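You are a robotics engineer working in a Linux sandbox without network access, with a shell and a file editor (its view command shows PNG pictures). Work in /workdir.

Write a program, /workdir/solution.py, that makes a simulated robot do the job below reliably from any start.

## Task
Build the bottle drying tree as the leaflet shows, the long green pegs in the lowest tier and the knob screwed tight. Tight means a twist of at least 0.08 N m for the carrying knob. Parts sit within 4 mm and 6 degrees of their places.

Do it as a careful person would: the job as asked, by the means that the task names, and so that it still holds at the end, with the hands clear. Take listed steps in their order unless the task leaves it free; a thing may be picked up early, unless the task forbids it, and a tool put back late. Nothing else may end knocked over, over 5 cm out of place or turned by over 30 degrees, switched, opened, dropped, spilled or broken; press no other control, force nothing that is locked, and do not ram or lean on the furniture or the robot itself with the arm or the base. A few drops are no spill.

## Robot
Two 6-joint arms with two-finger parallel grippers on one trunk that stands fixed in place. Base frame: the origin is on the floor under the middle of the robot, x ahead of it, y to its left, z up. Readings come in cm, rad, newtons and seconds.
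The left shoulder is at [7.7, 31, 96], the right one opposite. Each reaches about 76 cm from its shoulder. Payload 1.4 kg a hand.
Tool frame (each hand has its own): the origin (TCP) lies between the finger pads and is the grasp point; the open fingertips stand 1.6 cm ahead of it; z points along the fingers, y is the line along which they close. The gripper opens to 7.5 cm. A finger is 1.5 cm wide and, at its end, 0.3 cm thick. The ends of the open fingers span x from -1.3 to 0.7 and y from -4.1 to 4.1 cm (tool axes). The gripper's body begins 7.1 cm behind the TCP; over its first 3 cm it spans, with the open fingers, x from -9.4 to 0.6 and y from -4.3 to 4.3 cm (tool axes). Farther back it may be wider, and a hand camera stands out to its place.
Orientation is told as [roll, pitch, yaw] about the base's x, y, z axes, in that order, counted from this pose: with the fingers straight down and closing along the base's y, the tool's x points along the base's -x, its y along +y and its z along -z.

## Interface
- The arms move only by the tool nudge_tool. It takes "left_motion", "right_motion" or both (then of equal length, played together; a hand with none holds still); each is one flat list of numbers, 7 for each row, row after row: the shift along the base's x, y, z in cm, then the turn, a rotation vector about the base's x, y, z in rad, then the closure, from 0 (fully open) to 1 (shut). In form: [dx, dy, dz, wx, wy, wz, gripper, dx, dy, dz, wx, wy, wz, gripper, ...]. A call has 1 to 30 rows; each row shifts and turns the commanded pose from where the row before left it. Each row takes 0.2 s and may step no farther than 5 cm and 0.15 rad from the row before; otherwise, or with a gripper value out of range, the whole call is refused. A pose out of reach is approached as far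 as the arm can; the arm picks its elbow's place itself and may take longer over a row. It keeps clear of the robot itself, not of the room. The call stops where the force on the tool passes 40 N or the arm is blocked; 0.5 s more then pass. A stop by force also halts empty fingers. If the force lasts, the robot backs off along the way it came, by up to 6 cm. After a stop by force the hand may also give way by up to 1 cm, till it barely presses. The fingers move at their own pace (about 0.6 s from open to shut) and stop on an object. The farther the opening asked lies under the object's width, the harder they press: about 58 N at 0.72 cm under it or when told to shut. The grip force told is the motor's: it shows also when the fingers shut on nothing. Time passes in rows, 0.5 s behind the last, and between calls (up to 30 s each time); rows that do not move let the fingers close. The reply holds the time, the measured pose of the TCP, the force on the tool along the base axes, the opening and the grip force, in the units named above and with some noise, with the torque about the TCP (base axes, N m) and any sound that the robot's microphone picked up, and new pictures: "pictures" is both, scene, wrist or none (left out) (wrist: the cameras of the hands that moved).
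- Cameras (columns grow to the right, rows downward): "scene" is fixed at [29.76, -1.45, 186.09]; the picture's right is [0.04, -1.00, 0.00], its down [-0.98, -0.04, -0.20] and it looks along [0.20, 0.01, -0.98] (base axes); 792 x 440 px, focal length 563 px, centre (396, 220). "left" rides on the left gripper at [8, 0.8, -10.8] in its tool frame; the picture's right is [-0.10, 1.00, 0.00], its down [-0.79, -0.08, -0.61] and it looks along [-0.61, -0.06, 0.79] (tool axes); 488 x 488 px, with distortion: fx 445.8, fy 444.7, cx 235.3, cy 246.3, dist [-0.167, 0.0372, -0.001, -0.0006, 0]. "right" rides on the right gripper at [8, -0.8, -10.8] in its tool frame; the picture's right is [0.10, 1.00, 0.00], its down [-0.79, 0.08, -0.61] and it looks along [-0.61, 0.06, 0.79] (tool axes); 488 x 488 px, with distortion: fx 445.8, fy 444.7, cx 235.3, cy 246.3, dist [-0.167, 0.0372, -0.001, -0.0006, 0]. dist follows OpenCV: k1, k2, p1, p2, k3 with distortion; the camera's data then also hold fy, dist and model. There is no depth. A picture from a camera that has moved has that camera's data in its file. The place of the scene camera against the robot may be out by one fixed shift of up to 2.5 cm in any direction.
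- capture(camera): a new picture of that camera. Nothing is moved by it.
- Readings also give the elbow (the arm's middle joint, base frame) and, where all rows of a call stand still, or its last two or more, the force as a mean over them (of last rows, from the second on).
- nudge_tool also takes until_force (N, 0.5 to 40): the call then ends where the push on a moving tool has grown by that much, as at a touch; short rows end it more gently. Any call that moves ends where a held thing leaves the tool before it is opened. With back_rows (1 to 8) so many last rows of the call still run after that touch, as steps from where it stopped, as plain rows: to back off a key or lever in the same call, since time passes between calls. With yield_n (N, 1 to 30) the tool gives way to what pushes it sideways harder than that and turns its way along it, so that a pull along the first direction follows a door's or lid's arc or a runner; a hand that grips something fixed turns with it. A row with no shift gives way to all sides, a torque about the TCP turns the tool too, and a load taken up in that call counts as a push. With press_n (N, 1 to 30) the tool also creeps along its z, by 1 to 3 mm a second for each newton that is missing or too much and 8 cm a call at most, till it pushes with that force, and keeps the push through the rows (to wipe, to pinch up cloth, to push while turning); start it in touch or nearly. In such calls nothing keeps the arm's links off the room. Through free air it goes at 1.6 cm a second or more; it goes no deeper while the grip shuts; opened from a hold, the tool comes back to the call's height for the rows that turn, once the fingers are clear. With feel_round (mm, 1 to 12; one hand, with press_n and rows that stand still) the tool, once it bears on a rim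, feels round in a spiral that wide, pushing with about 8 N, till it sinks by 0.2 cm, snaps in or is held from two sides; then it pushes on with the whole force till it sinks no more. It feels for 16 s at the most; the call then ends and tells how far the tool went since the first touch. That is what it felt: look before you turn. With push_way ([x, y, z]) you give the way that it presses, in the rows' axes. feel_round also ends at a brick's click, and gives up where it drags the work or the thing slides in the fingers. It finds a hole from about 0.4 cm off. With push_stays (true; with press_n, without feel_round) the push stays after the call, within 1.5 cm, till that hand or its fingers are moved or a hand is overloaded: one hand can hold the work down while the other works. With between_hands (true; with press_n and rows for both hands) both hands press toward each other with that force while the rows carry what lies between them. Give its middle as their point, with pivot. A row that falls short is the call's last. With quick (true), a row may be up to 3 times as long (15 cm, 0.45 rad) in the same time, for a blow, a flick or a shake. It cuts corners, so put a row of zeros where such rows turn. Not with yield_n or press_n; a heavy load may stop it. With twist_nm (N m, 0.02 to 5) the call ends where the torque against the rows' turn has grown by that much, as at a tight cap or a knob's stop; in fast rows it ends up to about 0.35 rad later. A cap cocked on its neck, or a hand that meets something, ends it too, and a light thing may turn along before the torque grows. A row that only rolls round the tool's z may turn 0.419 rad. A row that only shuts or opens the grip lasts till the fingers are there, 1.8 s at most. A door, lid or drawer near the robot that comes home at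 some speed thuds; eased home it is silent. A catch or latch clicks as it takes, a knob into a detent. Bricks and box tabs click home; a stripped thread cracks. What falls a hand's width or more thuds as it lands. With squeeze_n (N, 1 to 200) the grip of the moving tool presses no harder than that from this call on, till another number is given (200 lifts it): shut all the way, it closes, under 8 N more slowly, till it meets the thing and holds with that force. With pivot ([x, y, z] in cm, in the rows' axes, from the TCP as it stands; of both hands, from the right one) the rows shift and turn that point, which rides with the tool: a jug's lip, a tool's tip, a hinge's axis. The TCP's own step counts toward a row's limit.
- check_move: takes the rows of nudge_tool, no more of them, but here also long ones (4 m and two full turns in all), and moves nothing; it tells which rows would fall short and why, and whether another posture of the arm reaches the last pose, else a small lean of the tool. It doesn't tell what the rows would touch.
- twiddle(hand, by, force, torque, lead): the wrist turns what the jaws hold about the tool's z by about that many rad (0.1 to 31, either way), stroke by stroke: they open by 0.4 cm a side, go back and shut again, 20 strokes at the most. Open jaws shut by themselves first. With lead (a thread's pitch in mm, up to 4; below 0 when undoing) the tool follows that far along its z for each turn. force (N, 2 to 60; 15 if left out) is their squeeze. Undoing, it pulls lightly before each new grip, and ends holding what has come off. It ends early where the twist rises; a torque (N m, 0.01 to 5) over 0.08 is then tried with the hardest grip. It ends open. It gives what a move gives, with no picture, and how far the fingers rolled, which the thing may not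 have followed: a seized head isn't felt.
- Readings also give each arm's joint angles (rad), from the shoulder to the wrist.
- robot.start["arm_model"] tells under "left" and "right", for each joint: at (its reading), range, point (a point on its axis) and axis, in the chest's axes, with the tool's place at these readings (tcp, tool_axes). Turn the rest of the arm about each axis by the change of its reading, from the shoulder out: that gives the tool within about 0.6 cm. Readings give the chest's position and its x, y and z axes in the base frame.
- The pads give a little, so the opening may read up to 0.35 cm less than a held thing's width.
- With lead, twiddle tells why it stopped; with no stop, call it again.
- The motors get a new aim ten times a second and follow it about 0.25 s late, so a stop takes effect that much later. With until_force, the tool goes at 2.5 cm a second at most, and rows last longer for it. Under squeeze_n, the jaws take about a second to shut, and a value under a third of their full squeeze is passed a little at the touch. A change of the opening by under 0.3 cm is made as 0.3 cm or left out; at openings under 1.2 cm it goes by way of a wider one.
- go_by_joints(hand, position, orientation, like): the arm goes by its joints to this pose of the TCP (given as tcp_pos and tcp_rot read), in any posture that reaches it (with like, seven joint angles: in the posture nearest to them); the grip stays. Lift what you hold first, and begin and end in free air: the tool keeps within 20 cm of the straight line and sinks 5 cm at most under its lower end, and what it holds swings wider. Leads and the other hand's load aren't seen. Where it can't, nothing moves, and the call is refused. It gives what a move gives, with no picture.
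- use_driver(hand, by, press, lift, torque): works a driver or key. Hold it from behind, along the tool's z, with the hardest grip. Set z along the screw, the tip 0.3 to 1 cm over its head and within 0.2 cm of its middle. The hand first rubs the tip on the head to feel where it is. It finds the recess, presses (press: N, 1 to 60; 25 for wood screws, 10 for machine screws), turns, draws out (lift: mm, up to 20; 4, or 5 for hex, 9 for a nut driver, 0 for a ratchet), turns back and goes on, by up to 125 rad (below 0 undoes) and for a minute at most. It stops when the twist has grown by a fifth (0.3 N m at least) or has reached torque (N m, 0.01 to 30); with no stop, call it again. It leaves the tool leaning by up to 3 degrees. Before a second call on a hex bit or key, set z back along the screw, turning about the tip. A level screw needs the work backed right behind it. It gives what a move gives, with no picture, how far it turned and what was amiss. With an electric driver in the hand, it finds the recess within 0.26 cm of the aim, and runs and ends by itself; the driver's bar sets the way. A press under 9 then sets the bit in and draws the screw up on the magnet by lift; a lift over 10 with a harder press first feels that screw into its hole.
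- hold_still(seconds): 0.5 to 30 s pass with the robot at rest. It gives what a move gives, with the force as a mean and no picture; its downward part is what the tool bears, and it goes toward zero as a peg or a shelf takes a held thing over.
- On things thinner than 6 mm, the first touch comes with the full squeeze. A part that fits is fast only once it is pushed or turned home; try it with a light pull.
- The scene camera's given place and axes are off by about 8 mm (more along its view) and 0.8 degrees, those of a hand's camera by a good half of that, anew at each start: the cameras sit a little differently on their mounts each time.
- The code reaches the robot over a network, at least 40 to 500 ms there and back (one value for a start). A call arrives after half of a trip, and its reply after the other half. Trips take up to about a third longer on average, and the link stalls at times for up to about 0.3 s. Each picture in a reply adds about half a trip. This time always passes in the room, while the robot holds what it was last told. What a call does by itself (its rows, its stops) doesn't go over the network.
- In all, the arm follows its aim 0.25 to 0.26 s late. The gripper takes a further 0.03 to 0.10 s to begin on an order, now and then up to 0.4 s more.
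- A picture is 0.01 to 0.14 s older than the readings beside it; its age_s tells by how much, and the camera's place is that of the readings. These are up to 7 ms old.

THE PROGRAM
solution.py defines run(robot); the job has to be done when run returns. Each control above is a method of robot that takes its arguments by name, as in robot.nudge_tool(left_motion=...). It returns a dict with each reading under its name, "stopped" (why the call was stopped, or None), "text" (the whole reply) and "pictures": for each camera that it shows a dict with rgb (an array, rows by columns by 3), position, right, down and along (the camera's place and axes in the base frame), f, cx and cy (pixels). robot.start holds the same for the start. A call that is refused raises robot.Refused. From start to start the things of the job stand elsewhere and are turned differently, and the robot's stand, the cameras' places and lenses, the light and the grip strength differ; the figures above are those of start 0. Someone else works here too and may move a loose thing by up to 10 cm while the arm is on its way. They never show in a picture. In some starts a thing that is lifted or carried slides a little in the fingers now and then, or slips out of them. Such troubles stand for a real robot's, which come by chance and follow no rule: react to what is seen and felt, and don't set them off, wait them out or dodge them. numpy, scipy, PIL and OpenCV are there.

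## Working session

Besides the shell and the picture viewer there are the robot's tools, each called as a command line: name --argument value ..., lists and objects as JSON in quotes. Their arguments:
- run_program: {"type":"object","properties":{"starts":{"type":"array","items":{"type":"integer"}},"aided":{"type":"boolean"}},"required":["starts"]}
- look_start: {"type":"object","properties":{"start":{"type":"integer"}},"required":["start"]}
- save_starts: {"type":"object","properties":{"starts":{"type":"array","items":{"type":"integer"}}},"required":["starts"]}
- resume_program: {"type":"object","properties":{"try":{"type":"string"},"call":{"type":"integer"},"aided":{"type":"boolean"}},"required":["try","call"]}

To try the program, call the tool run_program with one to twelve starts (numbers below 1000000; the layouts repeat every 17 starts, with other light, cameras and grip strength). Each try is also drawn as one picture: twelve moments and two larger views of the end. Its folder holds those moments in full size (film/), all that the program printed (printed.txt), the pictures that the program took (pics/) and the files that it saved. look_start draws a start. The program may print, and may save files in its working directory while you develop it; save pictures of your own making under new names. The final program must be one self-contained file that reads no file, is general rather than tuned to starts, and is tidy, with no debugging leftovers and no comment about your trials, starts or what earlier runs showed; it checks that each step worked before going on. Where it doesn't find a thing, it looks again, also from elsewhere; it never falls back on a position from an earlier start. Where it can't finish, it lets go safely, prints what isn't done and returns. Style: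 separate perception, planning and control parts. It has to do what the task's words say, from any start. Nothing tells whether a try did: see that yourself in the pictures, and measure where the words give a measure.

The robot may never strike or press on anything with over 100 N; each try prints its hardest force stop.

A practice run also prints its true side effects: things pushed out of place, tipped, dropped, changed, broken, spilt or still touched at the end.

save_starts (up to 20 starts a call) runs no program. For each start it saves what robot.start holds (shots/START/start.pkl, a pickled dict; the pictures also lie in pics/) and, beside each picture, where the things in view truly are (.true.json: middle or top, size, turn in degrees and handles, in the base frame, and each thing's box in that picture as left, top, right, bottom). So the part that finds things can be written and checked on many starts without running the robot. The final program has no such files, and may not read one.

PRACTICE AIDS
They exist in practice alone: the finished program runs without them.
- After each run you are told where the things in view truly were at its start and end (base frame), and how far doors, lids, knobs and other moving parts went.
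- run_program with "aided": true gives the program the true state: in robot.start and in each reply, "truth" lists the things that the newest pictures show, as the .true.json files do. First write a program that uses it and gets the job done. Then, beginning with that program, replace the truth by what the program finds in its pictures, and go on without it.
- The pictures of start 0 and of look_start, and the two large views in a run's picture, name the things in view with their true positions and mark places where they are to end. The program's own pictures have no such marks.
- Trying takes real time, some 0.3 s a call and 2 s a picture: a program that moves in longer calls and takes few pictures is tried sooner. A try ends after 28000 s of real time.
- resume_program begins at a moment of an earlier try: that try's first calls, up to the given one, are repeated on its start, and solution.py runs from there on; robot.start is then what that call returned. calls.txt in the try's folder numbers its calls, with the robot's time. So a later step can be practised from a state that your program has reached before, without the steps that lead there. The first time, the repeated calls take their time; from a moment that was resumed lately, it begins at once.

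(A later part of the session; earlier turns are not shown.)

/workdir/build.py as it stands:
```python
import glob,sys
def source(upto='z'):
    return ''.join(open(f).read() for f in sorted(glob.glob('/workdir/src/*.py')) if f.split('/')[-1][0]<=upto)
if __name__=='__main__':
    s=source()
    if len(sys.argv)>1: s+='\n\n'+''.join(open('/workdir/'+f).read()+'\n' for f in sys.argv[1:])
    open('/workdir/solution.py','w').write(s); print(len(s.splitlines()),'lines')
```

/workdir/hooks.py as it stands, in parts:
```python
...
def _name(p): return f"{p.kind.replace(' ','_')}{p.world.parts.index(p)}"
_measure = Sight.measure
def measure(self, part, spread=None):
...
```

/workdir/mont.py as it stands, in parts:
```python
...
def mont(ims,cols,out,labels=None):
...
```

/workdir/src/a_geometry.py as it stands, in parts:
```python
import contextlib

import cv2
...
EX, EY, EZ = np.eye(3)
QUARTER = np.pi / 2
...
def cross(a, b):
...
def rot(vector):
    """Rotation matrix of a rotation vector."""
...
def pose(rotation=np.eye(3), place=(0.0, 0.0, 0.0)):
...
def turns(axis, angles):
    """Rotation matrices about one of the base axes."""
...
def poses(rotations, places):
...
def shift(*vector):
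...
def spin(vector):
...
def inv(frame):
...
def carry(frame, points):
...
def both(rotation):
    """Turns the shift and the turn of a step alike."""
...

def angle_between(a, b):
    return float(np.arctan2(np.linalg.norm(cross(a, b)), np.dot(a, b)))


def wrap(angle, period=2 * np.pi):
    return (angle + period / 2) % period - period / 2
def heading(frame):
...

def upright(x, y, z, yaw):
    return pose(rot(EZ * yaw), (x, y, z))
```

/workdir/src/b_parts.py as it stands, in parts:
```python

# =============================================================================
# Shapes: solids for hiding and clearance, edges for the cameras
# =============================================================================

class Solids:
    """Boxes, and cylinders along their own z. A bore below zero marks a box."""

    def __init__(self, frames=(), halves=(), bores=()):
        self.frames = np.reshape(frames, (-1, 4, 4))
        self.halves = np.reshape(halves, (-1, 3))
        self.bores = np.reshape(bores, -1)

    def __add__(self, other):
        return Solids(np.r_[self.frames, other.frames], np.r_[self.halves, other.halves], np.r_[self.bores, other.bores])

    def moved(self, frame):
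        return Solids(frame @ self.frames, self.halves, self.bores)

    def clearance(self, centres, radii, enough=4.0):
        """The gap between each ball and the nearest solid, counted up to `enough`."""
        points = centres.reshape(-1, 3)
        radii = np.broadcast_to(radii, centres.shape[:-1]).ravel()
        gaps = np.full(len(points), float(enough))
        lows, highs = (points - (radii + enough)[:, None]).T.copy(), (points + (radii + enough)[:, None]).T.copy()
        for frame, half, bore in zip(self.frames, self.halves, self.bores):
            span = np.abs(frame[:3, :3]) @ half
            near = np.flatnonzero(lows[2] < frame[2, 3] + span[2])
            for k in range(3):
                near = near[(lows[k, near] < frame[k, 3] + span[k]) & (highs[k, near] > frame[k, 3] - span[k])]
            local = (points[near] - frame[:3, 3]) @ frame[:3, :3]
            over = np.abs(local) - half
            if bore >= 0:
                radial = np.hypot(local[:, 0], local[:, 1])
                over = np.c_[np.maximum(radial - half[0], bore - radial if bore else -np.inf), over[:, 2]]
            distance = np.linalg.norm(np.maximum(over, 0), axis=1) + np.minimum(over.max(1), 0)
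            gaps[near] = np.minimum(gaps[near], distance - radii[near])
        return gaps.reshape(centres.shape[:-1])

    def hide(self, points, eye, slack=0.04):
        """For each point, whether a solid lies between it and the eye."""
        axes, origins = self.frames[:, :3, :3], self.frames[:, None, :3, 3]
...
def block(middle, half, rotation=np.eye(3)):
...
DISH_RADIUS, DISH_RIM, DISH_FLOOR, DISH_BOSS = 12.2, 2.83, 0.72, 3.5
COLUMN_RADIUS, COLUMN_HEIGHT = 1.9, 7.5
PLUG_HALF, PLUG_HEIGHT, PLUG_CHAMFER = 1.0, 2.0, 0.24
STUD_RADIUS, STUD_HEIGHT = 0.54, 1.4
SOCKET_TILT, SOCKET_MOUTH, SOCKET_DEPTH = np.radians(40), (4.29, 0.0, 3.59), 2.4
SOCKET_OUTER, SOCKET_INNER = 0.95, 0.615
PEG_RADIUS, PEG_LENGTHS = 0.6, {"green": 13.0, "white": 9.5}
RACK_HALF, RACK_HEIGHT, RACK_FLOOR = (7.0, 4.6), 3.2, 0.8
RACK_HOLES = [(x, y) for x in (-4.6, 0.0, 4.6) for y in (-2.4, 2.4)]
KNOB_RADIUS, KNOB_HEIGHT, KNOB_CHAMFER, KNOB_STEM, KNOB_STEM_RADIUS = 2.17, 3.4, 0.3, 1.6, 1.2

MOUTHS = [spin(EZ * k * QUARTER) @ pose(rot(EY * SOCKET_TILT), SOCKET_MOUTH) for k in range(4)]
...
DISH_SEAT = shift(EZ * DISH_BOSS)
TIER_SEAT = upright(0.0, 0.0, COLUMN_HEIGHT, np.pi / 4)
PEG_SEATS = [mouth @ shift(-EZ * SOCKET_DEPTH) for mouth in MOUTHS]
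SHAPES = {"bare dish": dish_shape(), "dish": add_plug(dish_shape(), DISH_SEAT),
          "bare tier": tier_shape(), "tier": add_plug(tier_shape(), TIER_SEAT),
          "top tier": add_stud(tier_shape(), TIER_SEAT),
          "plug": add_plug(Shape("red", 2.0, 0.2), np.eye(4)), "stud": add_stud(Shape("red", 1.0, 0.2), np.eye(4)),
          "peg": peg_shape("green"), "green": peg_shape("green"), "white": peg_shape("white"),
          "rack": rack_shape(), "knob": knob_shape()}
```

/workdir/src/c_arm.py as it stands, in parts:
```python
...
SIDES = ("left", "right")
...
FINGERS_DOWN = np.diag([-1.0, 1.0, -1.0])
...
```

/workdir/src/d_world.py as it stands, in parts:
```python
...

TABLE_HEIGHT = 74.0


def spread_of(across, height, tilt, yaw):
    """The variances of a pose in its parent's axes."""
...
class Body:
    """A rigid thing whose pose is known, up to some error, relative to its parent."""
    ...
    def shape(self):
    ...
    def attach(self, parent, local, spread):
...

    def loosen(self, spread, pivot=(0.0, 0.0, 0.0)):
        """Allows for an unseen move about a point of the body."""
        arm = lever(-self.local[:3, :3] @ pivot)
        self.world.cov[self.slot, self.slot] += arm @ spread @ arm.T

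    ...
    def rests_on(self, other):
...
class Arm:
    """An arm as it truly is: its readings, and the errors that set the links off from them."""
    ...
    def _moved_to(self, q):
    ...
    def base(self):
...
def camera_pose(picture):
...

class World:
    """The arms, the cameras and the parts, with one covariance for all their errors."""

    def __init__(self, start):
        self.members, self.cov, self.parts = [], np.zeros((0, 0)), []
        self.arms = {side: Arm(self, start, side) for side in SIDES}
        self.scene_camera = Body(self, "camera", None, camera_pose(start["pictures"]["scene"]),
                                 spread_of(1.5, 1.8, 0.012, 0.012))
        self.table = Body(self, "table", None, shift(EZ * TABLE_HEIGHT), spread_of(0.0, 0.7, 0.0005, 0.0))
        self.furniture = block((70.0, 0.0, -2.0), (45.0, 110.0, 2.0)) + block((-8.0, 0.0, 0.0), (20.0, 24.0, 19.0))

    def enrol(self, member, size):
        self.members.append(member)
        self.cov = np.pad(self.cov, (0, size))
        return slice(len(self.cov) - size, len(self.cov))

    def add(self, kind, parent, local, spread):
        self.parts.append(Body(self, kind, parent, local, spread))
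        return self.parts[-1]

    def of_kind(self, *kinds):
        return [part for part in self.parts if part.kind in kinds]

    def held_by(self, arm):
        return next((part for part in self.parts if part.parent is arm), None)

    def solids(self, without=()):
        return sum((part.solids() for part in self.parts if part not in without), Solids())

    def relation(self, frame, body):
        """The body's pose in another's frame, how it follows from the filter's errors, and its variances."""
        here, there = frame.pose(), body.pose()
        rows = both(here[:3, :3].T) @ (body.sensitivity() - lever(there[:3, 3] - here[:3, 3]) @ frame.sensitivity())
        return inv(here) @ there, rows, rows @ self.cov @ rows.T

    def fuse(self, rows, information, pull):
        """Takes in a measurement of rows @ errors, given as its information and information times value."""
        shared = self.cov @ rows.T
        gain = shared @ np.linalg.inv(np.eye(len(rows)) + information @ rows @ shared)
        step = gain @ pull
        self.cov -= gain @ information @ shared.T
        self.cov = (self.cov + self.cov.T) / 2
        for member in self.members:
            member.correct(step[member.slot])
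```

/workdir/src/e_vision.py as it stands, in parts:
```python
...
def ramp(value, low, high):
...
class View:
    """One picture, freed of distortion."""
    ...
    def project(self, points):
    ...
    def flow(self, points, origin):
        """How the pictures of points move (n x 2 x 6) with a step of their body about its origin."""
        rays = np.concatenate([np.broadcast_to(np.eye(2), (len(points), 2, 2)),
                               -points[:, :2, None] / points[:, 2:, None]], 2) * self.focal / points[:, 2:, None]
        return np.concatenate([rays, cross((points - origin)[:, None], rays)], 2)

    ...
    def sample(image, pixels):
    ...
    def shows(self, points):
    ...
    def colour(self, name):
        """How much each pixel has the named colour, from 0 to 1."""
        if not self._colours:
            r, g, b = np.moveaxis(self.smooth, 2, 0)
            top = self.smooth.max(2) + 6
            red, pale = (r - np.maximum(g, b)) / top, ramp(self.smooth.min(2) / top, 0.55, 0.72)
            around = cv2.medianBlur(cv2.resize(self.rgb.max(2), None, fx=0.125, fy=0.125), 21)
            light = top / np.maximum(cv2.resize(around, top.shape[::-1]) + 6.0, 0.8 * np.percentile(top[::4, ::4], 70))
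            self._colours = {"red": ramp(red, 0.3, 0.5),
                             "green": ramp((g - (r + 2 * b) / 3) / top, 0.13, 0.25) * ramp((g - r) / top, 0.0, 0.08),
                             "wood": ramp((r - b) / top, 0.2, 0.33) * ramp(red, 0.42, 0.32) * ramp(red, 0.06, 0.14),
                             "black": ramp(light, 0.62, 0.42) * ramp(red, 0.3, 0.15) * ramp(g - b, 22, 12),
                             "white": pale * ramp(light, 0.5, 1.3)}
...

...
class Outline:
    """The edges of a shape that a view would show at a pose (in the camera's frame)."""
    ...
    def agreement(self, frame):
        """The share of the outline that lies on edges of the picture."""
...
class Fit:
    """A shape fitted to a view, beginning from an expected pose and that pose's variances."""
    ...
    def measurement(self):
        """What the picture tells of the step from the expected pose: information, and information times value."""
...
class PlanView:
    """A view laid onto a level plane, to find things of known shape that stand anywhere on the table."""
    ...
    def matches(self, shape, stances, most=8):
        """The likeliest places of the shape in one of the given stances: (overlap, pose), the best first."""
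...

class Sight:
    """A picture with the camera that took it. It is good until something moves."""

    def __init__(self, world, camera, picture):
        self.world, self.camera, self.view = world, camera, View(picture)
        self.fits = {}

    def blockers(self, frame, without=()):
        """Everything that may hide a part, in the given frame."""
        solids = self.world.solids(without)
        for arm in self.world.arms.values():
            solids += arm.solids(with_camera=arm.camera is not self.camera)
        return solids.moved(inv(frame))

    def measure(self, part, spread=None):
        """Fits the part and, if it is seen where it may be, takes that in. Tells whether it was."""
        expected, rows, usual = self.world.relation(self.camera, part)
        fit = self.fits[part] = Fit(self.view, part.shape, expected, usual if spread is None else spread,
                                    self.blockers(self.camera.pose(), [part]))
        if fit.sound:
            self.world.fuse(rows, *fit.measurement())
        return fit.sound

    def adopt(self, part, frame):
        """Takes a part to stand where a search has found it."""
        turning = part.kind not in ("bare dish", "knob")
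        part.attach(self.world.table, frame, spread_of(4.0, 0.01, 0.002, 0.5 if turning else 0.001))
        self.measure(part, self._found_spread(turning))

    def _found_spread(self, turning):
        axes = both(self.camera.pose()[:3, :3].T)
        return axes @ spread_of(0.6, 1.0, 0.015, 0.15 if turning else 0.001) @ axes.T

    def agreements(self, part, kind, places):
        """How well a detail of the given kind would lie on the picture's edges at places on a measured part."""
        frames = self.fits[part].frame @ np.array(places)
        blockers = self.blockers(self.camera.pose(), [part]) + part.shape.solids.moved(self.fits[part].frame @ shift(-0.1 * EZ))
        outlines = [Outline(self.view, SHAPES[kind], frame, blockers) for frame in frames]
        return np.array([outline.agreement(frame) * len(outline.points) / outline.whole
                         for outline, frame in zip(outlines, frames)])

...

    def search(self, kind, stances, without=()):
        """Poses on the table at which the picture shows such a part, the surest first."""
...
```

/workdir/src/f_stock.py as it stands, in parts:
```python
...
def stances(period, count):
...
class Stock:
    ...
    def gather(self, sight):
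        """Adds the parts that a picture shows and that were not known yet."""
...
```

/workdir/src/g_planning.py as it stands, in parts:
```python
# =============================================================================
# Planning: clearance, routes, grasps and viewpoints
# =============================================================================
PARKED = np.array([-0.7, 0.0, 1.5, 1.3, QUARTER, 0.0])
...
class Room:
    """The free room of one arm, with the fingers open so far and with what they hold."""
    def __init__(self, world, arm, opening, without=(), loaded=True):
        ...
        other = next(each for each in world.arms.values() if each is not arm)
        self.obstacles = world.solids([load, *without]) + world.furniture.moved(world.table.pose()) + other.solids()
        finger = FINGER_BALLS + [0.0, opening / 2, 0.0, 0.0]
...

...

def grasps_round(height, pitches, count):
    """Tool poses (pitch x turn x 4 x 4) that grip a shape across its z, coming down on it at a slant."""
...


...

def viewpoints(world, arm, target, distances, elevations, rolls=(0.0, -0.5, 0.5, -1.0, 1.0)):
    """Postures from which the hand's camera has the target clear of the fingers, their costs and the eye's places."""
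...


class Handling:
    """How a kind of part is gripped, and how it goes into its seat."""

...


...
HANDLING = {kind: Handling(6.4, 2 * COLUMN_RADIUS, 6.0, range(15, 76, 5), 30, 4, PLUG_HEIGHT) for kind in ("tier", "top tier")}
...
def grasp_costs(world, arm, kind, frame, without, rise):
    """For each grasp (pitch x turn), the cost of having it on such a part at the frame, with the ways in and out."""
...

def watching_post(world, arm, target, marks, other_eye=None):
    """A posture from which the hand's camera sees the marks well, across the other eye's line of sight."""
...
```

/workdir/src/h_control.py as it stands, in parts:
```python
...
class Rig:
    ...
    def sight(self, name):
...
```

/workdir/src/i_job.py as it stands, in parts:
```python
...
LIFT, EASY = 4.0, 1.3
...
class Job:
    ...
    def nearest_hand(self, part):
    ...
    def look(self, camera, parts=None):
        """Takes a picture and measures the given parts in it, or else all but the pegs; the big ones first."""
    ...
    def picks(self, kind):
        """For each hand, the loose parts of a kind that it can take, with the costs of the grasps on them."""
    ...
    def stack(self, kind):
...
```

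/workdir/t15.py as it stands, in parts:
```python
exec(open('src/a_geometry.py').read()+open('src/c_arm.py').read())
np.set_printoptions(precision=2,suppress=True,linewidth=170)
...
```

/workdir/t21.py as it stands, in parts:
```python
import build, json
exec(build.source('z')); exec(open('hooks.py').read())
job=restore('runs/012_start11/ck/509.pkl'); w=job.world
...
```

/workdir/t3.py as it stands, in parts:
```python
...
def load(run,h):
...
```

View /workdir/v/a.png

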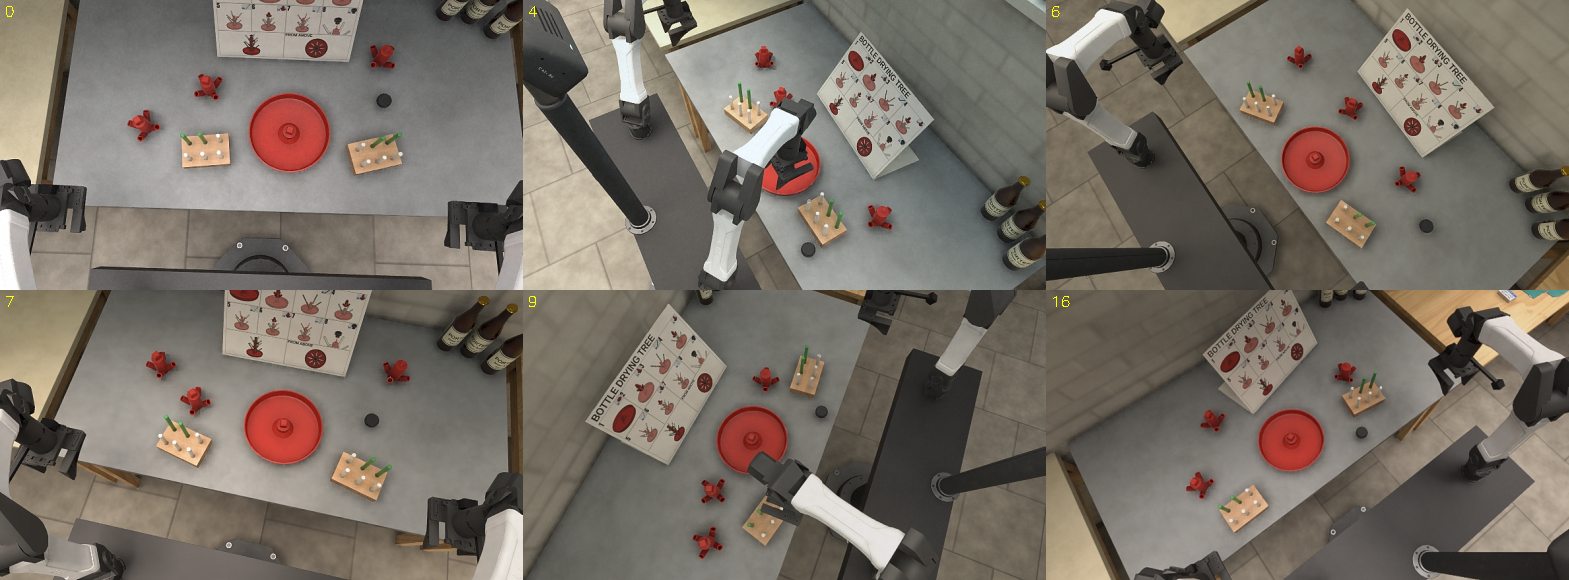

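```bash
cd /workdir && cat > t22.py <<'E'
import build, json, sys, glob
exec(build.source('z')); exec(open('hooks.py').read().split('_measure =')[0])
EXTRA={4:[('drip dish',(44.5,1.5),10),('tree tier',(59,27),0)],13:[('tree tier',(66,44),0)]}
def fake(n):
    st=pickle.load(open(f'shots/{n}/start.pkl','rb'))
    class R: start=st
    job=Job(R); w=job.world
    job.stock.gather(Sight(w,w.scene_camera,st['pictures']['scene']))
    T=json.load(open(f'shots/{n}/pics/000_scene.true.json'))['things']
    TT=[t for t in T if 'tier' in t['name']]
    off=np.median([min((np.array(t['centre'][:2])-p.pose()[:2,3] for t in TT),key=np.linalg.norm) for p in w.of_kind('bare tier')],0)
    for p in w.parts:
        if p.parent is w.table: p.local=shift(*off,0)@p.local
    w.table.local=shift(EZ*74)
    w.parts=[p for p in w.parts if p.kind not in('bare dish','bare tier')]
    Z=np.zeros((6,6))
    for t in T:
        k={'drip dish':'dish','tree tier':'tier','top tier':'top tier'}.get(t['name'])
        if k: w.add(k,w.table,upright(*t['centre'][:2],0,np.radians(t['yaw'])),Z)
    if not w.of_kind('knob'): w.add('knob',w.table,upright(38,-20,0,0),Z)
    for r in w.of_kind('rack'):
        P=[p for p in w.parts if p.parent is r]; G=[t for t in T if t['name'].startswith('long')]
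        P.sort(key=lambda p:min(np.linalg.norm(np.array(t['centre'][:2])-p.pose()[:2,3]) for t in G))
        for i,p in enumerate(P): p.kind='green' if i<2 else 'white'
    for a in w.arms.values(): a._moved_to(PARKED.copy())
    return job
if __name__=='__main__':
  for n in range(17):
    job=fake(n); w=job.world
    s=f"{n:2d} dish{[d.pose()[:2,3].round() for d in w.of_kind('dish')]} "
    for p in w.of_kind('tier','top tier','knob'):
        h=job.nearest_hand(p); c=grasp_costs(w,h.arm,p.kind,p.pose(),[p],LIFT); rho=np.linalg.norm((p.pose()[:3,3]-h.arm.chain.root)[:2])
        ok=np.isfinite(c).any(1); P=np.degrees(np.arccos(-HANDLING[p.kind].grasps[:,0,2,2]))
        s+=f"|{p.kind[:3]}{p.pose()[:2,3].round()} r{rho:.0f} "+(f"p{P[ok].min():.0f}-{P[ok].max():.0f} n{np.isfinite(c).sum()} " if ok.any() else 'NONE ')
    s+='| pegs '+str([sum(len(v) for v in job.picks(k).values()) for k in('green','white')])
    print(s.replace('array','').replace('.',''))
E
time python3 t22.py
```

```text
 0 dish[([56, -8])] |kno[ 67 -37] r62 p35-50 n14 |tie[70 18] r65 p45-70 n18 |tie[57 36] r51 p15-70 n159 |top[ 81 -36] r75 NONE | pegs [4, 11]
 1 dish[([58,  1])] |kno[ 60 -35] r54 p15-55 n107 |tie[74 23] r68 p50-70 n29 |tie[72 36] r66 p45-70 n43 |top[ 67 -20] r62 p35-70 n54 | pegs [4, 10]
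 2 dish[([60, -4])] |kno[ 66 -41] r61 p35-50 n13 |tie[66 19] r61 p35-70 n41 |tie[77 36] r71 p60-70 n15 |top[ 64 -31] r58 p25-70 n63 | pegs [4, 9]
 3 dish[([65,  7])] |kno[ 64 -26] r59 p30-50 n26 |tie[67 31] r61 p35-70 n44 |tie[59 50] r57 p25-70 n98 |top[ 76 -17] r72 p65-70 n5 | pegs [4, 8]
 4 dish[([44,  0])] |kno[ 35 -30] r29 p15-50 n62 |tie[57 25] r51 p15-70 n114 |tie[61 47] r58 p30-70 n102 |top[ 60 -32] r54 p20-70 n104 | pegs [4, 11]
 5 dish[([57, -7])] |kno[ 65 -51] r63 p40-55 n27 |tie[69 14] r65 p45-70 n19 |tie[67 33] r61 p35-70 n66 |top[ 70 -34] r64 p45-70 n23 | pegs [4, 11]
 6 dish[([52, -2])] |kno[ 68 -43] r64 p40-55 n27 |tie[75  5] r73 p70-70 n3 |tie[73 34] r67 p50-70 n29 |top[ 73 -28] r67 p50-70 n25 | pegs [4, 8]
 7 dish[([56, -4])] |kno[ 64 -31] r58 p25-50 n36 |tie[58 25] r52 p15-70 n100 |tie[68 39] r63 p40-70 n52 |top[ 82 -36] r76 NONE | pegs [4, 10]
 8 dish[([64, -4])] |kno[ 58 -42] r54 p15-55 n82 |tie[60 17] r55 p20-70 n65 |tie[74 32] r68 p50-70 n31 |top[ 68 -27] r62 p35-70 n40 | pegs [4, 11]
 9 dish[([57,  5])] |tie[62 26] r56 p25-70 n73 |tie[57 41] r52 p15-70 n149 |top[ 61 -17] r57 p25-70 n70 |kno[ 38 -20] r34 p15-55 n91 | pegs [4, 10]
10 dish[([52, -9])] |kno[ 75 -43] r70 NONE |tie[70 12] r67 p50-70 n15 |tie[73 30] r67 p50-70 n18 |top[ 68 -32] r62 p40-70 n38 | pegs [4, 8]
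11 dish[([49,  2])] |kno[ 66 -29] r60 p35-55 n14 |tie[68 24] r62 p35-70 n48 |tie[56 40] r51 p15-70 n141 |top[ 61 -46] r57 p25-70 n88 | pegs [4, 9]
12 dish[([59, -3])] |kno[ 72 -34] r66 p45-50 n8 |tie[65 22] r59 p30-70 n53 |tie[65 44] r60 p35-70 n85 |top[ 60 -27] r55 p20-70 n96 | pegs [4, 9]
13 dish[([59,  5])] |kno[ 69 -34] r63 p40-55 n30 |tie[66 28] r60 p35-70 n28 |tie[56 52] r55 p20-70 n121 |top[ 58 -19] r53 p15-70 n93 | pegs [5, 12]
14 dish[([62,  7])] |kno[ 58 -17] r54 p15-50 n57 |tie[73 29] r67 p50-70 n13 |tie[62 47] r58 p30-70 n83 |top[ 68 -13] r64 p40-70 n37 | pegs [4, 11]
15 dish[([61,  0])] |kno[ 60 -32] r54 p15-50 n109 |tie[60 22] r54 p20-70 n110 |tie[61 40] r56 p25-70 n101 |top[ 65 -21] r59 p30-70 n81 | pegs [6, 12]
16 dish[([53,  8])] |kno[ 39 -15] r37 p15-50 n140 |tie[77 28] r71 p60-70 n14 |tie[58 44] r54 p20-70 n97 |top[ 63 -25] r57 p25-70 n45 | pegs [4, 8]
real	0m45.120s
user	1m5.645s
sys	0m0.420s
```

```bash
cd /workdir && python3 - <<'E'
import build, json, sys
exec(build.source('z')); exec(open('hooks.py').read().split('_measure =')[0])
ims=[]
for n in (9,12,4):
    st=pickle.load(open(f'shots/{n}/start.pkl','rb')); w=World(st); s=Sight(w,w.scene_camera,st['pictures']['scene'])
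    table=w.table.pose(); cam=inv(table)@s.camera.pose()
    print(n,[(round(o,2),f[:2,3].round()) for o,f in PlanView(s.view,cam,2,s.blockers(table)).matches(SHAPES['knob'],stances(0,1),20)])
    ims.append(cv2.resize(np.dstack([(s.view.colour('black')*255).astype(np.uint8)]*3),None,fx=.66,fy=.66))
from mont import mont
mont(ims,3,'v/a.png')
E
```

```text
9 [(0.65, array([18.,  9.])), (0.54, array([ 39., -57.])), (0.5, array([ 40., -12.])), (0.24, array([46., 21.])), (0.2, array([25.,  9.])), (0.12, array([ 29., -53.])), (0.11, array([55., 15.]))]
12 [(0.89, array([ 68., -35.])), (0.68, array([20., 56.])), (0.39, array([18., -7.])), (0.39, array([18., -7.])), (0.39, array([18., -2.])), (0.16, array([ 88., -14.]))]
4 [(0.72, array([ 33., -28.])), (0.39, array([ 82., -61.])), (0.37, array([ 87., -56.])), (0.36, array([ 89., -50.])), (0.35, array([ 89., -49.])), (0.22, array([28., -5.])), (0.16, array([78., -8.])), (0.15, array([80., -9.])), (0.11, array([ 43., -11.]))]
```

View /workdir/v/a.png

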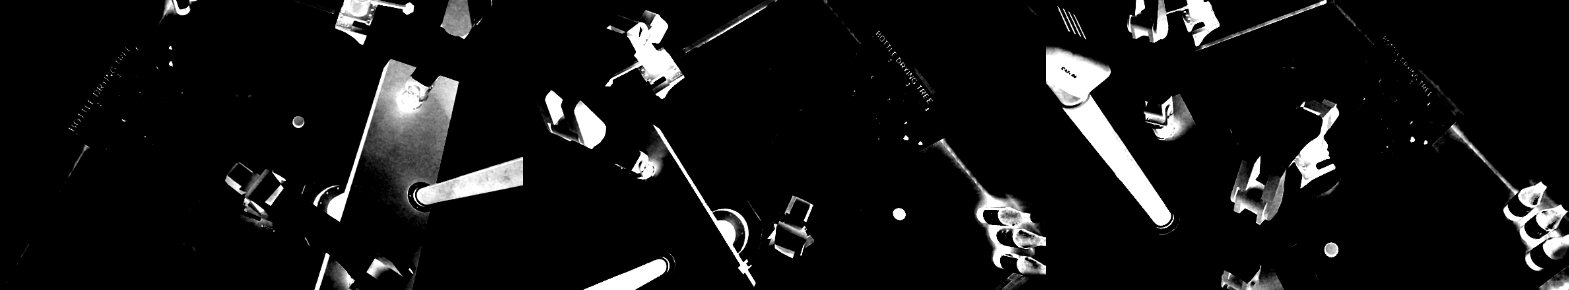

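```bash
cd /workdir && python3 - <<'E'
import build, json, sys
exec(build.source('z')); exec(open('hooks.py').read().split('_measure =')[0])
K={9:(40,-12)}
for n in range(17):
    st=pickle.load(open(f'shots/{n}/start.pkl','rb')); w=World(st); s=Sight(w,w.scene_camera,st['pictures']['scene'])
    p=np.array([*K[n],0]) if n in K else s.search('knob',stances(0,1))[0][:3,3]
    P=lambda pts: s.view.sample(s.view.smooth,s.view.project(carry(inv(s.camera.pose()),pts+[0,0,74])))
    ring=turns(2,np.arange(12)*np.pi/6)@[1,0,0.]
    a=np.median(P(p+ring*0.8+3.2*EZ),0); b=np.median(P(p+ring*5),0); top=s.view.smooth.max(2)+6
    print(n,a.round(),b.round(),round((a.max()+6)/(b.max()+6),2),'p70',np.percentile(top,70).round())
E
```

```text
0 [47. 45. 47.] [117. 118. 116.] 0.43 p70 160.0
1 [55. 54. 52.] [134. 133. 126.] 0.44 p70 155.0
2 [54. 53. 53.] [126. 126. 125.] 0.45 p70 162.0
3 [39. 38. 38.] [100. 100.  99.] 0.42 p70 122.0
4 [67. 67. 66.] [153. 156. 151.] 0.45 p70 166.0
5 [46. 46. 46.] [114. 115. 112.] 0.43 p70 134.0
6 [45. 45. 43.] [113. 113. 104.] 0.43 p70 133.0
7 [47. 46. 44.] [126. 123. 116.] 0.4 p70 155.0
8 [48. 48. 47.] [125. 126. 121.] 0.41 p70 145.0
9 [54. 53. 50.] [113. 111. 105.] 0.51 p70 123.0
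10 [44. 42. 40.] [113. 110. 104.] 0.42 p70 179.0
11 [48. 49. 46.] [125. 126. 116.] 0.41 p70 146.0
12 [49. 47. 48.] [124. 123. 119.] 0.42 p70 172.0
13 [63. 62. 61.] [151. 151. 146.] 0.44 p70 173.0
14 [54. 55. 56.] [132. 134. 133.] 0.44 p70 159.0
15 [55. 57. 54.] [130. 132. 121.] 0.46 p70 154.0
16 [58. 54. 53.] [128. 124. 119.] 0.48 p70 143.0
```

```bash
cd /workdir && mkdir -p old && cp -r src old/src1 && python3 - <<'E'
def sub(f,a,b,n=1):
    s=open(f).read(); assert s.count(a)>=1,(f,a); open(f,'w').write(s.replace(a,b) if n==0 else s.replace(a,b,n))
sub('src/a_geometry.py','''def angle_between(a, b):
    return float(np.arctan2(np.linalg.norm(cross(a, b)), np.dot(a, b)))


''','')
sub('src/a_geometry.py','import contextlib\n','import collections\nimport contextlib\n')
sub('src/a_geometry.py','''def upright(x, y, z, yaw):
    return pose(rot(EZ * yaw), (x, y, z))
''','''def upright(x, y, z, yaw):
    return pose(rot(EZ * yaw), (x, y, z))


def spins(period, count):
    """Poses evenly turned about z."""
    return poses(turns(2, np.arange(count) * period / count), np.zeros(3))
''')
f='src/d_world.py'
sub(f,'''    def loosen(self, spread''','''    def lose(self):
        """Gives up where the body is; its last pose stays as a hint."""
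        self.attach(None, self.pose(), 0.0)

    @property
    def placed(self):
        return self is self.world.table or isinstance(self.parent, Arm) or (self.parent is not None and self.parent.placed)

    @contextlib.contextmanager
    def supposed(self, local):
        """Lets the body stand elsewhere for a while, to try how that would be."""
        true, self.local = self.local, local
        try:
            yield
        finally:
            self.local = true

    def loosen(self, spread''')
a=open(f).read(); i=a.index('class World:'); j=a.index('    def solids(self, without=()):')
open(f,'w').write(a[:i]+'''class World:
    """The arms, the cameras and the parts, with one covariance for all their errors."""

    def __init__(self, start):
        self.members, self.cov, self.kit = [], np.zeros((0, 0)), []
        self.arms = {side: Arm(self, start, side) for side in SIDES}
        self.scene_camera = Body(self, "camera", None, camera_pose(start["pictures"]["scene"]),
                                 spread_of(1.5, 1.8, 0.012, 0.012))
        self.table = Body(self, "table", None, shift(EZ * TABLE_HEIGHT), spread_of(0.0, 0.7, 0.0005, 0.0))
        self.dish = self.add("bare dish")
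        for kind in ("rack", "rack", "bare tier", "bare tier", "bare tier", "knob"):
            part = self.add(kind)
            for hole in RACK_SEATS if kind == "rack" else ():
                self.add("peg").attach(part, hole, spread_of(0.04, 0.02, 0.01, 0.0))

    def enrol(self, member, size):
        self.members.append(member)
        self.cov = np.pad(self.cov, (0, size))
        return slice(len(self.cov) - size, len(self.cov))

    def add(self, kind):
        self.kit.append(Body(self, kind, None, np.eye(4), 0.0))
        return self.kit[-1]

    @property
    def parts(self):
        """The parts whose places are known."""
        return [part for part in self.kit if part.placed]

    def lost(self):
        return [part for part in self.kit if part.parent is None]

    def of_kind(self, *kinds):
        return [part for part in self.parts if part.kind in kinds]

    def on(self, holder):
        return [part for part in self.kit if part.parent is holder]

    def under(self, part):
        """What a part rests on, from the table up."""
        return self.under(part.parent) + [part.parent] if part.parent in self.kit else []

    def held_by(self, arm):
        return next(iter(self.on(arm)), None)

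    def furniture(self):
        """The table, the robot's trunk, and the room that other things may take: beyond the kit, or where it isn't known."""
        known = not self.lost() and not self.of_kind("bare tier")
        beyond = max([part.local[0, 3] for part in self.on(self.table)], default=UNKNOWN_FROM) + 8.0
        solids = block((70.0, 0.0, -2.0), (45.0, 110.0, 2.0)) + block((-8.0, 0.0, 0.0), (20.0, 24.0, 19.0))
        solids += block((max(beyond, UNKNOWN_FROM) + 20.0, 0.0, 0.0), (20.0, 110.0, 28.0))
        if not known and self.of_kind("bare dish", "bare tier", "peg") + [part for part in self.lost() if part.kind == "rack"]:
            solids += block((68.0, 0.0, 7.0), (36.0, 60.0, 7.0))
        return solids.moved(self.table.pose())

'''+a[j:])
sub(f,'TABLE_HEIGHT = 74.0\n','TABLE_HEIGHT, UNKNOWN_FROM = 74.0, 70.0\n')
sub(f,'''        known = not self.lost() and not self.of_kind("bare tier")
''','')
sub(f,'''        if not known and self.of_kind("bare dish", "bare tier", "peg") + [part for part in self.lost() if part.kind == "rack"]:
''','''        if any(part.kind in ("bare tier", "peg") for part in self.kit):
''')
f='src/b_parts.py'
sub(f,'RACK_HOLES = [(x, y) for x in (-4.6, 0.0, 4.6) for y in (-2.4, 2.4)]\n','')
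sub(f,'SHAPES = {','RACK_SEATS = [shift(x, y, RACK_FLOOR) for x in (-4.6, 0.0, 4.6) for y in (-2.4, 2.4)]\nSHAPES = {')
f='src/e_vision.py'
sub(f,'0.8 * np.percentile','0.7 * np.percentile'); sub(f,'ramp(light, 0.62, 0.42)','ramp(light, 0.72, 0.55)')
a=open(f).read(); i=a.index('class Sight:')
open(f,'w').write(a[:i]+'''class Sight:
    """A picture with the camera that took it. It is good until something moves."""

    def __init__(self, world, camera, picture):
        self.world, self.camera, self.view = world, camera, View(picture)
        self.fits = {}

    def blockers(self, frame, without=()):
        """Everything that may hide a part, in the given frame."""
        solids = self.world.solids(without)
        for arm in self.world.arms.values():
            solids += arm.solids(with_camera=arm.camera is not self.camera)
        return solids.moved(inv(frame))

    def fit(self, part, spread=None):
        expected, _, usual = self.world.relation(self.camera, part)
        return Fit(self.view, part.shape, expected, usual if spread is None else spread,
                   self.blockers(self.camera.pose(), [part]))

    def measure(self, part, spread=None):
        """Fits the part and, if it is seen where it may be, takes that in. Tells whether it was."""
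        fit = self.fits[part] = self.fit(part, spread)
        if fit.sound:
            self.world.fuse(self.world.relation(self.camera, part)[1], *fit.measurement())
        return fit.sound

    def misses(self, part):
        """Whether the part should have been in plain view, but was not found there."""
        return self.fits[part].share > 0.45 and not self.fits[part].sound

    def find_turn(self, root, part, angles):
        """Of some turns of the root about its upright, takes the one at which a part on it fits best."""
        def quality(angle):
            with root.supposed(root.local @ spin(EZ * angle)):
                fit = self.fit(part)
            return fit.quality - 0.01 * fit.surprise

        root.loosen(spread_of(0.0, 0.0, 0.0, 0.06))
        root.local = root.local @ spin(EZ * max(angles, key=quality))

    def agreements(self, part, kind, places):
        """How well a detail of the given kind would lie on the picture's edges at places on a measured part."""
        frames = self.fits[part].frame @ np.array(places)
        blockers = self.blockers(self.camera.pose(), [part]) + part.shape.solids.moved(self.fits[part].frame @ shift(-0.1 * EZ))
        outlines = [Outline(self.view, SHAPES[kind], frame, blockers) for frame in frames]
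        return np.array([outline.agreement(frame) * len(outline.points) / outline.whole
                         for outline, frame in zip(outlines, frames)])

    def search(self, shape, stances):
        """Where on the table the picture shows such a shape, beside the known parts: (sureness, pose), the surest first."""
        table = self.world.table.pose()
        camera, blockers = inv(table) @ self.camera.pose(), self.blockers(table)
        height = np.mean(carry(stances[0], shape.core)[:, 2])
        spread, found = self._found_spread(len(stances) > 1), []
        for overlap, frame in PlanView(self.view, camera, height, blockers).matches(shape, stances):
            if overlap > 0.5:
                fit = Fit(self.view, shape, inv(camera) @ frame, spread, blockers.moved(inv(camera)))
                if fit.quality > 0.5 and overlap + fit.quality > 1.25:
                    found.append((overlap + fit.quality, frame))
        return sorted(found, key=lambda match: -match[0])

    def adopt(self, part, frame, turning):
        """Takes a part to stand where a search has found it."""
        part.attach(self.world.table, frame, spread_of(4.0, 0.01, 0.002, 0.5 if turning else 0.001))
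        self.measure(part, self._found_spread(turning))

    def _found_spread(self, turning):
        axes = both(self.camera.pose()[:3, :3].T)
        return axes @ spread_of(0.6, 1.0, 0.015, 0.15 if turning else 0.001) @ axes.T
''')
open('src/f_stock.py','w').write('''

# =============================================================================
# Perception 3: taking stock of the kit
# =============================================================================

STANCES = {"bare dish": spins(0, 1), "dish": spins(0, 1), "rack": spins(np.pi, 15), "knob": spins(0, 1),
           "bare tier": spins(QUARTER, 6), "tier": spins(QUARTER, 6), "top tier": spins(QUARTER, 6)}
PLUG_TURNS = np.arange(30) * QUARTER / 30


class Stock:
    """Finds the parts, and gathers from close views what tells them apart."""

    def __init__(self, world):
        self.world, self.evidence = world, {}

    def check(self, sight):
        """Measures what stands on the table, and gives up the places of things that are no longer there."""
        for part in sorted(self.world.on(self.world.table), key=lambda part: -part.shape.girth):
            sight.measure(part)
            if sight.misses(part):
                part.lose()

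    def gather(self, sight):
        """Searches a picture for the parts whose places are not known."""
        world = self.world
        for part in world.lost():
            if part.kind == "dish" and not world.on(part):
                part.kind = "bare dish"
                del self.evidence[part]
            stances, last = STANCES.get(part.kind), part.local
            found = sight.search(part.shape, stances) if stances is not None else []
            if not found:
                continue
            frame = found[0][1]
            if part.kind == "dish" or (part.kind == "rack" and abs(wrap(heading(frame) - heading(last))) > QUARTER):
                frame = frame @ spin(EZ * (heading(last) if part.kind == "dish" else np.pi))
            sight.adopt(part, frame, len(stances) > 1)
            if part.kind == "dish":
                sight.find_turn(part, world.on(part)[0], np.arange(-6, 6) * QUARTER / 12)

    def note(self, sight):
        """Adds up the signs of the plug's turn on the dish, of plug or stud on a tier, and of the pegs' colours."""
        for part, fit in sight.fits.items():
            weight = min(1.0, 30 / np.linalg.norm(fit.frame[:3, 3])) ** 2
            if fit.sound and part.kind == "bare dish":
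                self._add(part, weight * sight.agreements(part, "plug", [DISH_SEAT @ spin(EZ * a) for a in PLUG_TURNS]))
            elif fit.sound and part.kind == "bare tier":
                self._add(part, weight * np.r_[[sight.agreements(part, kind, [TIER_SEAT])[0] for kind in ("stud", "plug")]])
            elif fit.sound and part.kind == "knob":
                self._add(part, weight)
            elif fit.sound and part.kind == "rack":
                for peg in self.world.on(part):
                    points = carry(fit.frame @ peg.local, SHAPES["green"].core[6:])
                    if sight.view.shows(points).all():
                        green = sight.view.sample(sight.view.colour("green"), sight.view.project(points)).mean()
                        self._add(peg, np.array([green, 1.0]))

    def _add(self, part, signs):
        self.evidence[part] = self.evidence.get(part, 0) + signs

    def unclear(self):
        """The things on the table that still need a close look."""
        unseen = [part for part in self.world.of_kind("bare dish", "bare tier", "peg", "knob") if part not in self.evidence]
        return [part for part in self.world.on(self.world.table) if any(each.rests_on(part) for each in unseen)]

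    def conclude(self):
        world, evidence = self.world, self.evidence
        for dish in world.of_kind("bare dish"):
            dish.kind, dish.local = "dish", dish.local @ spin(EZ * wrap(PLUG_TURNS[evidence[dish].argmax()], QUARTER))
            dish.loosen(spread_of(0.0, 0.0, 0.0, 0.05))
        tiers = sorted(world.of_kind("bare tier"), key=lambda tier: evidence[tier][0] / (evidence[tier].sum() + 1e-9))
        for tier, kind in zip(tiers, ("tier", "tier", "top tier")):
            tier.kind = kind
        pegs = sorted(world.of_kind("peg"), key=lambda peg: -evidence[peg][0] / evidence[peg][1])
        for rank, peg in enumerate(pegs):
            peg.kind = "green" if rank < 4 else "white"
''')
f='src/g_planning.py'
a=open(f).read()
a=a.replace("world.furniture.moved(world.table.pose())","world.furniture()").replace("# Planning: clearance, routes, grasps and viewpoints","# Planning 1: clearance, routes and viewpoints")
i=a.index('def grasps_round'); j=a.index('def viewpoints'); k=a.index('class Handling'); l=a.index('def watching_post')
open(f,'w').write(a[:i]+a[j:k]+a[l:])
open('src/g_planning2.py','w').write('''

# =============================================================================
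# Planning 2: grasps, and what to do next
# =============================================================================

TURN_COUNT, STAND_OFF, HOVER, LIFT, FINGERTIP, EASY = 36, 8.0, 3.0, 4.0, 0.9, 1.3
WORKPLACE = np.array([49.0, 0.0])


class Grips:
    """The ways to grip a round stretch of a part: tool poses (slant x turn) in the part's frame, and their costs."""

    def __init__(self, handle, width, opening, slants, best_slant, fingertip_slants=()):
        self.handle, self.width, self.opening = handle, width, opening
        backs = np.r_[np.zeros(len(slants)), np.full(len(fingertip_slants), FINGERTIP)]
        slants = np.radians([*slants, *fingertip_slants])
        rows = poses(turns(1, -slants) @ FINGERS_DOWN, np.zeros(3)) @ poses(np.eye(3), -backs[:, None] * EZ)
        self.tools = handle @ spins(2 * np.pi, TURN_COUNT) @ rows[:, None]
        self.costs = (2.0 * (slants - np.radians(best_slant)) ** 2 + 1.5 * backs)[:, None]


Grasp = collections.namedtuple("Grasp", "cost arm part grips tool")
Fitting = collections.namedtuple("Fitting", "grips symmetry depth started")

COLUMN_GRIPS = Grips(shift(EZ * 6.4), 2 * COLUMN_RADIUS, 6.0, range(15, 76, 5), 30, range(55, 77, 3))
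TURNING_GRIPS = Grips(shift(EZ * 6.5), 2 * COLUMN_RADIUS, 5.4, range(15, 76, 5), 30)
SOCKET_GRIPS = [Grips(mouth @ shift(-EZ * 0.6), 2 * SOCKET_OUTER, 3.6, range(-40, 71, 10), 0) for mouth in MOUTHS]
KNOB_GRIPS = Grips(shift(EZ * 2.5), 2 * KNOB_RADIUS, 6.3, range(15, 66, 5), 35, range(48, 63, 2))
SCREWING_GRIPS = Grips(shift(EZ * 2.5), 2 * KNOB_RADIUS, 5.9, range(30, 76, 5), 50)
FITTINGS = {"tier": Fitting(COLUMN_GRIPS, 4, PLUG_HEIGHT, 0.25), "top tier": Fitting(COLUMN_GRIPS, 4, PLUG_HEIGHT, 0.25),
            "knob": Fitting(KNOB_GRIPS, TURN_COUNT, STUD_HEIGHT, 0.17)}
FITTINGS.update({kind: Fitting(Grips(shift(EZ * (length - 2.0)), 2 * PEG_RADIUS, 2.8, range(-5, 41, 5), 8),
                               TURN_COUNT, SOCKET_DEPTH, 0.25) for kind, length in PEG_LENGTHS.items()})


def runs_to(tools, lift):
    """For each tool pose: the way back along its fingers, the way along the lift, and itself."""
    tools = tools.reshape(-1, 4, 4)
    return np.stack([tools @ shift(-EZ * STAND_OFF * share) for share in (1.0, 0.5)]
                    + [shift(lift * share) @ tools for share in (1.0, 0.5) if np.any(lift)] + [tools], 1)


def arc(pivot, tools, angle, shares, drift):
    """Where tool poses get to (n x shares x 4 x 4) as they turn about the upright through the pivot, which drifts."""
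    return np.stack([shift(pivot + share * drift) @ spin(EZ * angle * share) @ shift(-pivot) @ tools.reshape(-1, 4, 4)
                     for share in shares], 1)


def cheapest(options):
    return min((option for option in options if option and np.isfinite(option[0])), key=lambda option: option[0], default=None)


class Planner:
    """Chooses parts, grasps and places. After setbacks it chooses more loosely, so as not to try the same again."""

    def __init__(self, world):
        self.world, self.setbacks, self.random = world, 0, np.random.default_rng(2)

    # ----- the state of the tree -----

    def tiers(self):
        return sorted((tier for tier in self.world.of_kind("tier", "top tier") if tier.rests_on(self.world.dish)),
                      key=lambda tier: tier.pose()[2, 3])

    def loose(self, kind):
        return [part for part in self.world.of_kind(kind) if not part.rests_on(self.world.dish)]

    def free_seats(self, holder):
        taken = [part.local[:3, 3] for part in self.world.on(holder)]
        return [seat for seat in (RACK_SEATS if holder.kind == "rack" else PEG_SEATS)
                if all(np.linalg.norm(place - seat[:3, 3]) > 2.0 for place in taken)]

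    def wanted(self):
        """What the leaflet asks for next: the kind of part, what it goes on, and its seats there. None at the end."""
        tiers = self.tiers()
        for level, tier in enumerate(tiers):
            if self.free_seats(tier):
                return "white" if level else "green", tier, self.free_seats(tier)
        if not tiers:
            return "tier", self.world.dish, [DISH_SEAT]
        if not any(part.kind == "knob" for part in self.world.on(tiers[-1])):
            return ("tier", "top tier", "knob")[len(tiers) - 1], tiers[-1], [TIER_SEAT]
        return None

    # ----- grasps -----

    def _costs(self, arm, grips, frame, without, lift):
        """For each grasp, the cost of having it on a part at the frame, with the ways in and out."""
        costs = Room(self.world, arm, grips.opening, without, loaded=False).costs(runs_to(frame @ grips.tools, lift), 0.25)
        return costs.reshape(grips.tools.shape[:2])

    def _grasp(self, arm, part, grips, costs):
        costs = costs + grips.costs + 0.3 * self.setbacks * self.random.random(costs.shape)
        return Grasp(costs.min(), arm, part, grips, grips.tools[np.unravel_index(costs.argmin(), costs.shape)])

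    def picks(self, kind):
        """The loose parts of a kind that an arm can take: (arm, part, the costs of the grasps)."""
        table = [(arm, part, self._costs(arm, FITTINGS[kind].grips, part.pose(), [part], LIFT * EZ))
                 for arm in self.world.arms.values() for part in self.loose(kind)]
        return [each for each in table if np.isfinite(each[2]).any()]

    def transfer(self, kind, picks, base, seats):
        """The easiest way to get such a part into one of the seats: (cost, grasp, seat), or None."""
        grips, symmetry, depth, _ = FITTINGS[kind]
        options = []
        for arm in self.world.arms.values():
            own = [(part, costs) for taker, part, costs in picks if taker is arm]
            for seat in seats if own else ():
                frame = base.pose() @ seat
                at_seat = self._costs(arm, grips, frame, [], frame[:3, 2] * (depth + HOVER))
                at_seat = np.min([np.roll(at_seat, roll, 1) for roll in range(0, TURN_COUNT, TURN_COUNT // symmetry)], 0)
                grasps = [self._grasp(arm, part, grips, at_pick + at_seat) for part, at_pick in own]
                options += [(grasp.cost - 0.05 * len(own), grasp, seat) for grasp in grasps]
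        return cheapest(options)

    def seating(self, arm, part, base, seats):
        """Of the seats, and the turns in which the held part fits them, the easiest; None if none can be reached."""
        grips, symmetry, depth, _ = FITTINGS[part.kind]
        room, options = Room(self.world, arm, grips.opening, loaded=False), []
        for seat in seats:
            ways = seat @ spins(2 * np.pi, symmetry)
            costs = room.costs(runs_to(base.pose() @ ways @ inv(part.local), (base.pose() @ seat)[:3, 2] * (depth + HOVER)), 0.0)
            options.append((costs.min(), ways[costs.argmin()]))
        return cheapest(options) and cheapest(options)[1]

    # ----- bringing things within easy reach -----

    def _area(self):
        """The corners of the stretch of table that the kit stands on."""
        places = np.array([part.local[:2, 3] for part in self.world.on(self.world.table)])
        return places.min(0), places.max(0)

    def spot(self, arm, part, held, grips):
        """A free place at which the arm can set a part upright and take it again: (cost, pose), or None."""
        world, (low, high), table = self.world, self._area(), self.world.table.pose()
        places = np.array([(x, y, 0.0) for x in np.arange(low[0], high[0] + 1, 2.5) for y in np.arange(low[1] - 6, high[1] + 7, 2.5)])
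        gaps = world.solids([part]).clearance(carry(table, places) + 2 * EZ, np.array(part.shape.girth * 0.65), 6.0)
        away = np.linalg.norm((places - arm.chain.root)[:, :2], axis=1)
        costs = (0.1 * (away - 52.0)) ** 2 - 0.2 * gaps + 0.02 * np.linalg.norm((places - part.pose()[:3, 3])[:, :2], axis=1)
        fine = (gaps > 2.0) & (np.linalg.norm(places[:, :2] - WORKPLACE, axis=1) > DISH_RADIUS + 8.0)
        room, options = Room(world, arm, grips.opening, [part], loaded=False), []
        for index in sorted(np.flatnonzero(fine), key=costs.__getitem__)[:40]:
            frames = table @ shift(places[index]) @ spins(2 * np.pi, 24)
            awkward = room.costs(runs_to(frames @ inv(held), LIFT * EZ), 0.25)
            if np.isfinite(awkward.min()):
                again = self._grasp(arm, part, FITTINGS[part.kind].grips,
                                    self._costs(arm, FITTINGS[part.kind].grips, frames[awkward.argmin()], [part], LIFT * EZ))
                options.append((costs[index] + 0.5 * awkward.min() + again.cost, frames[awkward.argmin()]))
                if len(options) > 5:
                    break
        return cheapest(options)

    def fetching(self, parts):
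        """The grasp with which one of the parts is best taken to a handier place, or None."""
        grasps = [self._grasp(arm, part, grips, self._costs(arm, grips, part.pose(), [part], LIFT * EZ))
                  for part in parts for arm in self.world.arms.values()
                  for grips in [FITTINGS[part.kind].grips] + (SOCKET_GRIPS if "tier" in part.kind else [])]
        return next((grasp for grasp in sorted(grasps, key=lambda grasp: grasp.cost)
                     if np.isfinite(grasp.cost) and self.spot(grasp.arm, grasp.part, inv(grasp.tool), grasp.grips)), None)

    def way_home(self):
        """The free, straight shift that brings the tree nearest to where both arms work well."""
        dish = self.world.dish
        here = dish.pose()[:3, 3]
        others = self.world.solids([part for part in self.world.parts if part.rests_on(dish)])
        goals = np.array([(*(WORKPLACE + [x, y]), here[2]) for x in np.arange(0.0, 16.0) for y in np.arange(-9.0, 10.0)] + [here])
        rim = DISH_RADIUS * spins(2 * np.pi, 48)[:, :3, 0] + DISH_RIM * EZ
        gaps = others.clearance(np.linspace(here, goals, 9)[:, :, None] + rim, np.zeros(1)).min(2)
        fine = (gaps >= min(gaps[0, 0], 2.5) - 0.1).all(0) & (goals[:, 0] > min(self._area()[0][0] + 2.0, here[0] - 0.1))
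        costs = np.linalg.norm(goals[:, :2] - WORKPLACE, axis=1) + 0.3 * np.linalg.norm(goals - here, axis=1)
        return goals[np.where(fine, costs, np.inf).argmin()] - here

    def turn_for(self, kind, picks, base, seats, present):
        """The turn of the tree that makes the next transfer easiest; 0 if none is better than the present way."""
        dish, options = self.world.dish, [present and (present[0] - 1.0, 0.0), (1e3, 0.0)]
        for angle in np.radians([30, -30, 45, -45, 60, -60, 90, -90, 120, -120, 150, -150, 180]):
            with dish.supposed(dish.local @ spin(EZ * angle)):
                then = self.transfer(kind, picks, base, seats)
            options.append(then and (then[0] + 0.3 * abs(angle), angle))
            if abs(angle) > 0.7 and cheapest(options)[0] < 0.3 * abs(angle) + 0.5:
                break
        return cheapest(options)[1]

    def turning(self, angle, drift):
        """The grasp on the uppermost tier that serves best to turn and shift the tree so, or None."""
        world, dish, tier, grips = self.world, self.world.dish, self.tiers()[-1], TURNING_GRIPS
        frame, tree, grasps = tier.pose(), [part for part in world.parts if part.rests_on(dish)], []
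        for arm in world.arms.values():
            costs = self._costs(arm, grips, frame, [tier], np.zeros(3))
            with dish.supposed(shift(drift) @ dish.local @ spin(EZ * angle)):
                costs += self._costs(arm, grips, tier.pose(), [tier], np.zeros(3))
            fine = np.isfinite(costs)
            if fine.any():
                runs = arc(frame[:3, 3], frame @ grips.tools[fine], angle, np.linspace(0, 1, 13)[1:-1], drift)
                costs[fine] += Room(world, arm, grips.width, tree).costs(runs, 0.8)
            grasps.append(self._grasp(arm, tier, grips, costs))
        return cheapest(grasps)

    # ----- screwing -----

    def free_turn(self, arm, pivot, tool, without):
        """How far the tool can turn clockwise about the upright through the pivot."""
        angles = np.arange(1, 22) * np.radians(5)
        room = Room(self.world, arm, SCREWING_GRIPS.opening, without, loaded=False)
        fine = room.costs(arc(pivot, tool, -1.0, angles, np.zeros(3)).swapaxes(0, 1), 0.3) < 2 * EASY
        return np.r_[0.0, angles][np.cumprod(fine).sum()]

    def stroke(self, knob):
        """The grasp from which the knob can be turned farthest, and how far; None if there is none."""
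        grips, frame, options = SCREWING_GRIPS, knob.pose(), []
        for arm in self.world.arms.values():
            costs = self._costs(arm, grips, frame, [knob], np.zeros(3))
            ring = np.array([np.roll(costs, steps, 1) for steps in range(11)])
            steps = np.cumprod(ring < EASY, 0).sum(0) - 1
            grasp = self._grasp(arm, knob, grips, np.where(steps > 1, 0.5 * costs - 0.5 * steps, np.inf))
            options.append((grasp.cost, grasp))
        grasp = cheapest(options) and cheapest(options)[1]
        return grasp and (grasp, self.free_turn(grasp.arm, frame[:3, 3], frame @ grasp.tool, [knob]) - np.radians(5))
''')
E
```

```text
(no output)
```

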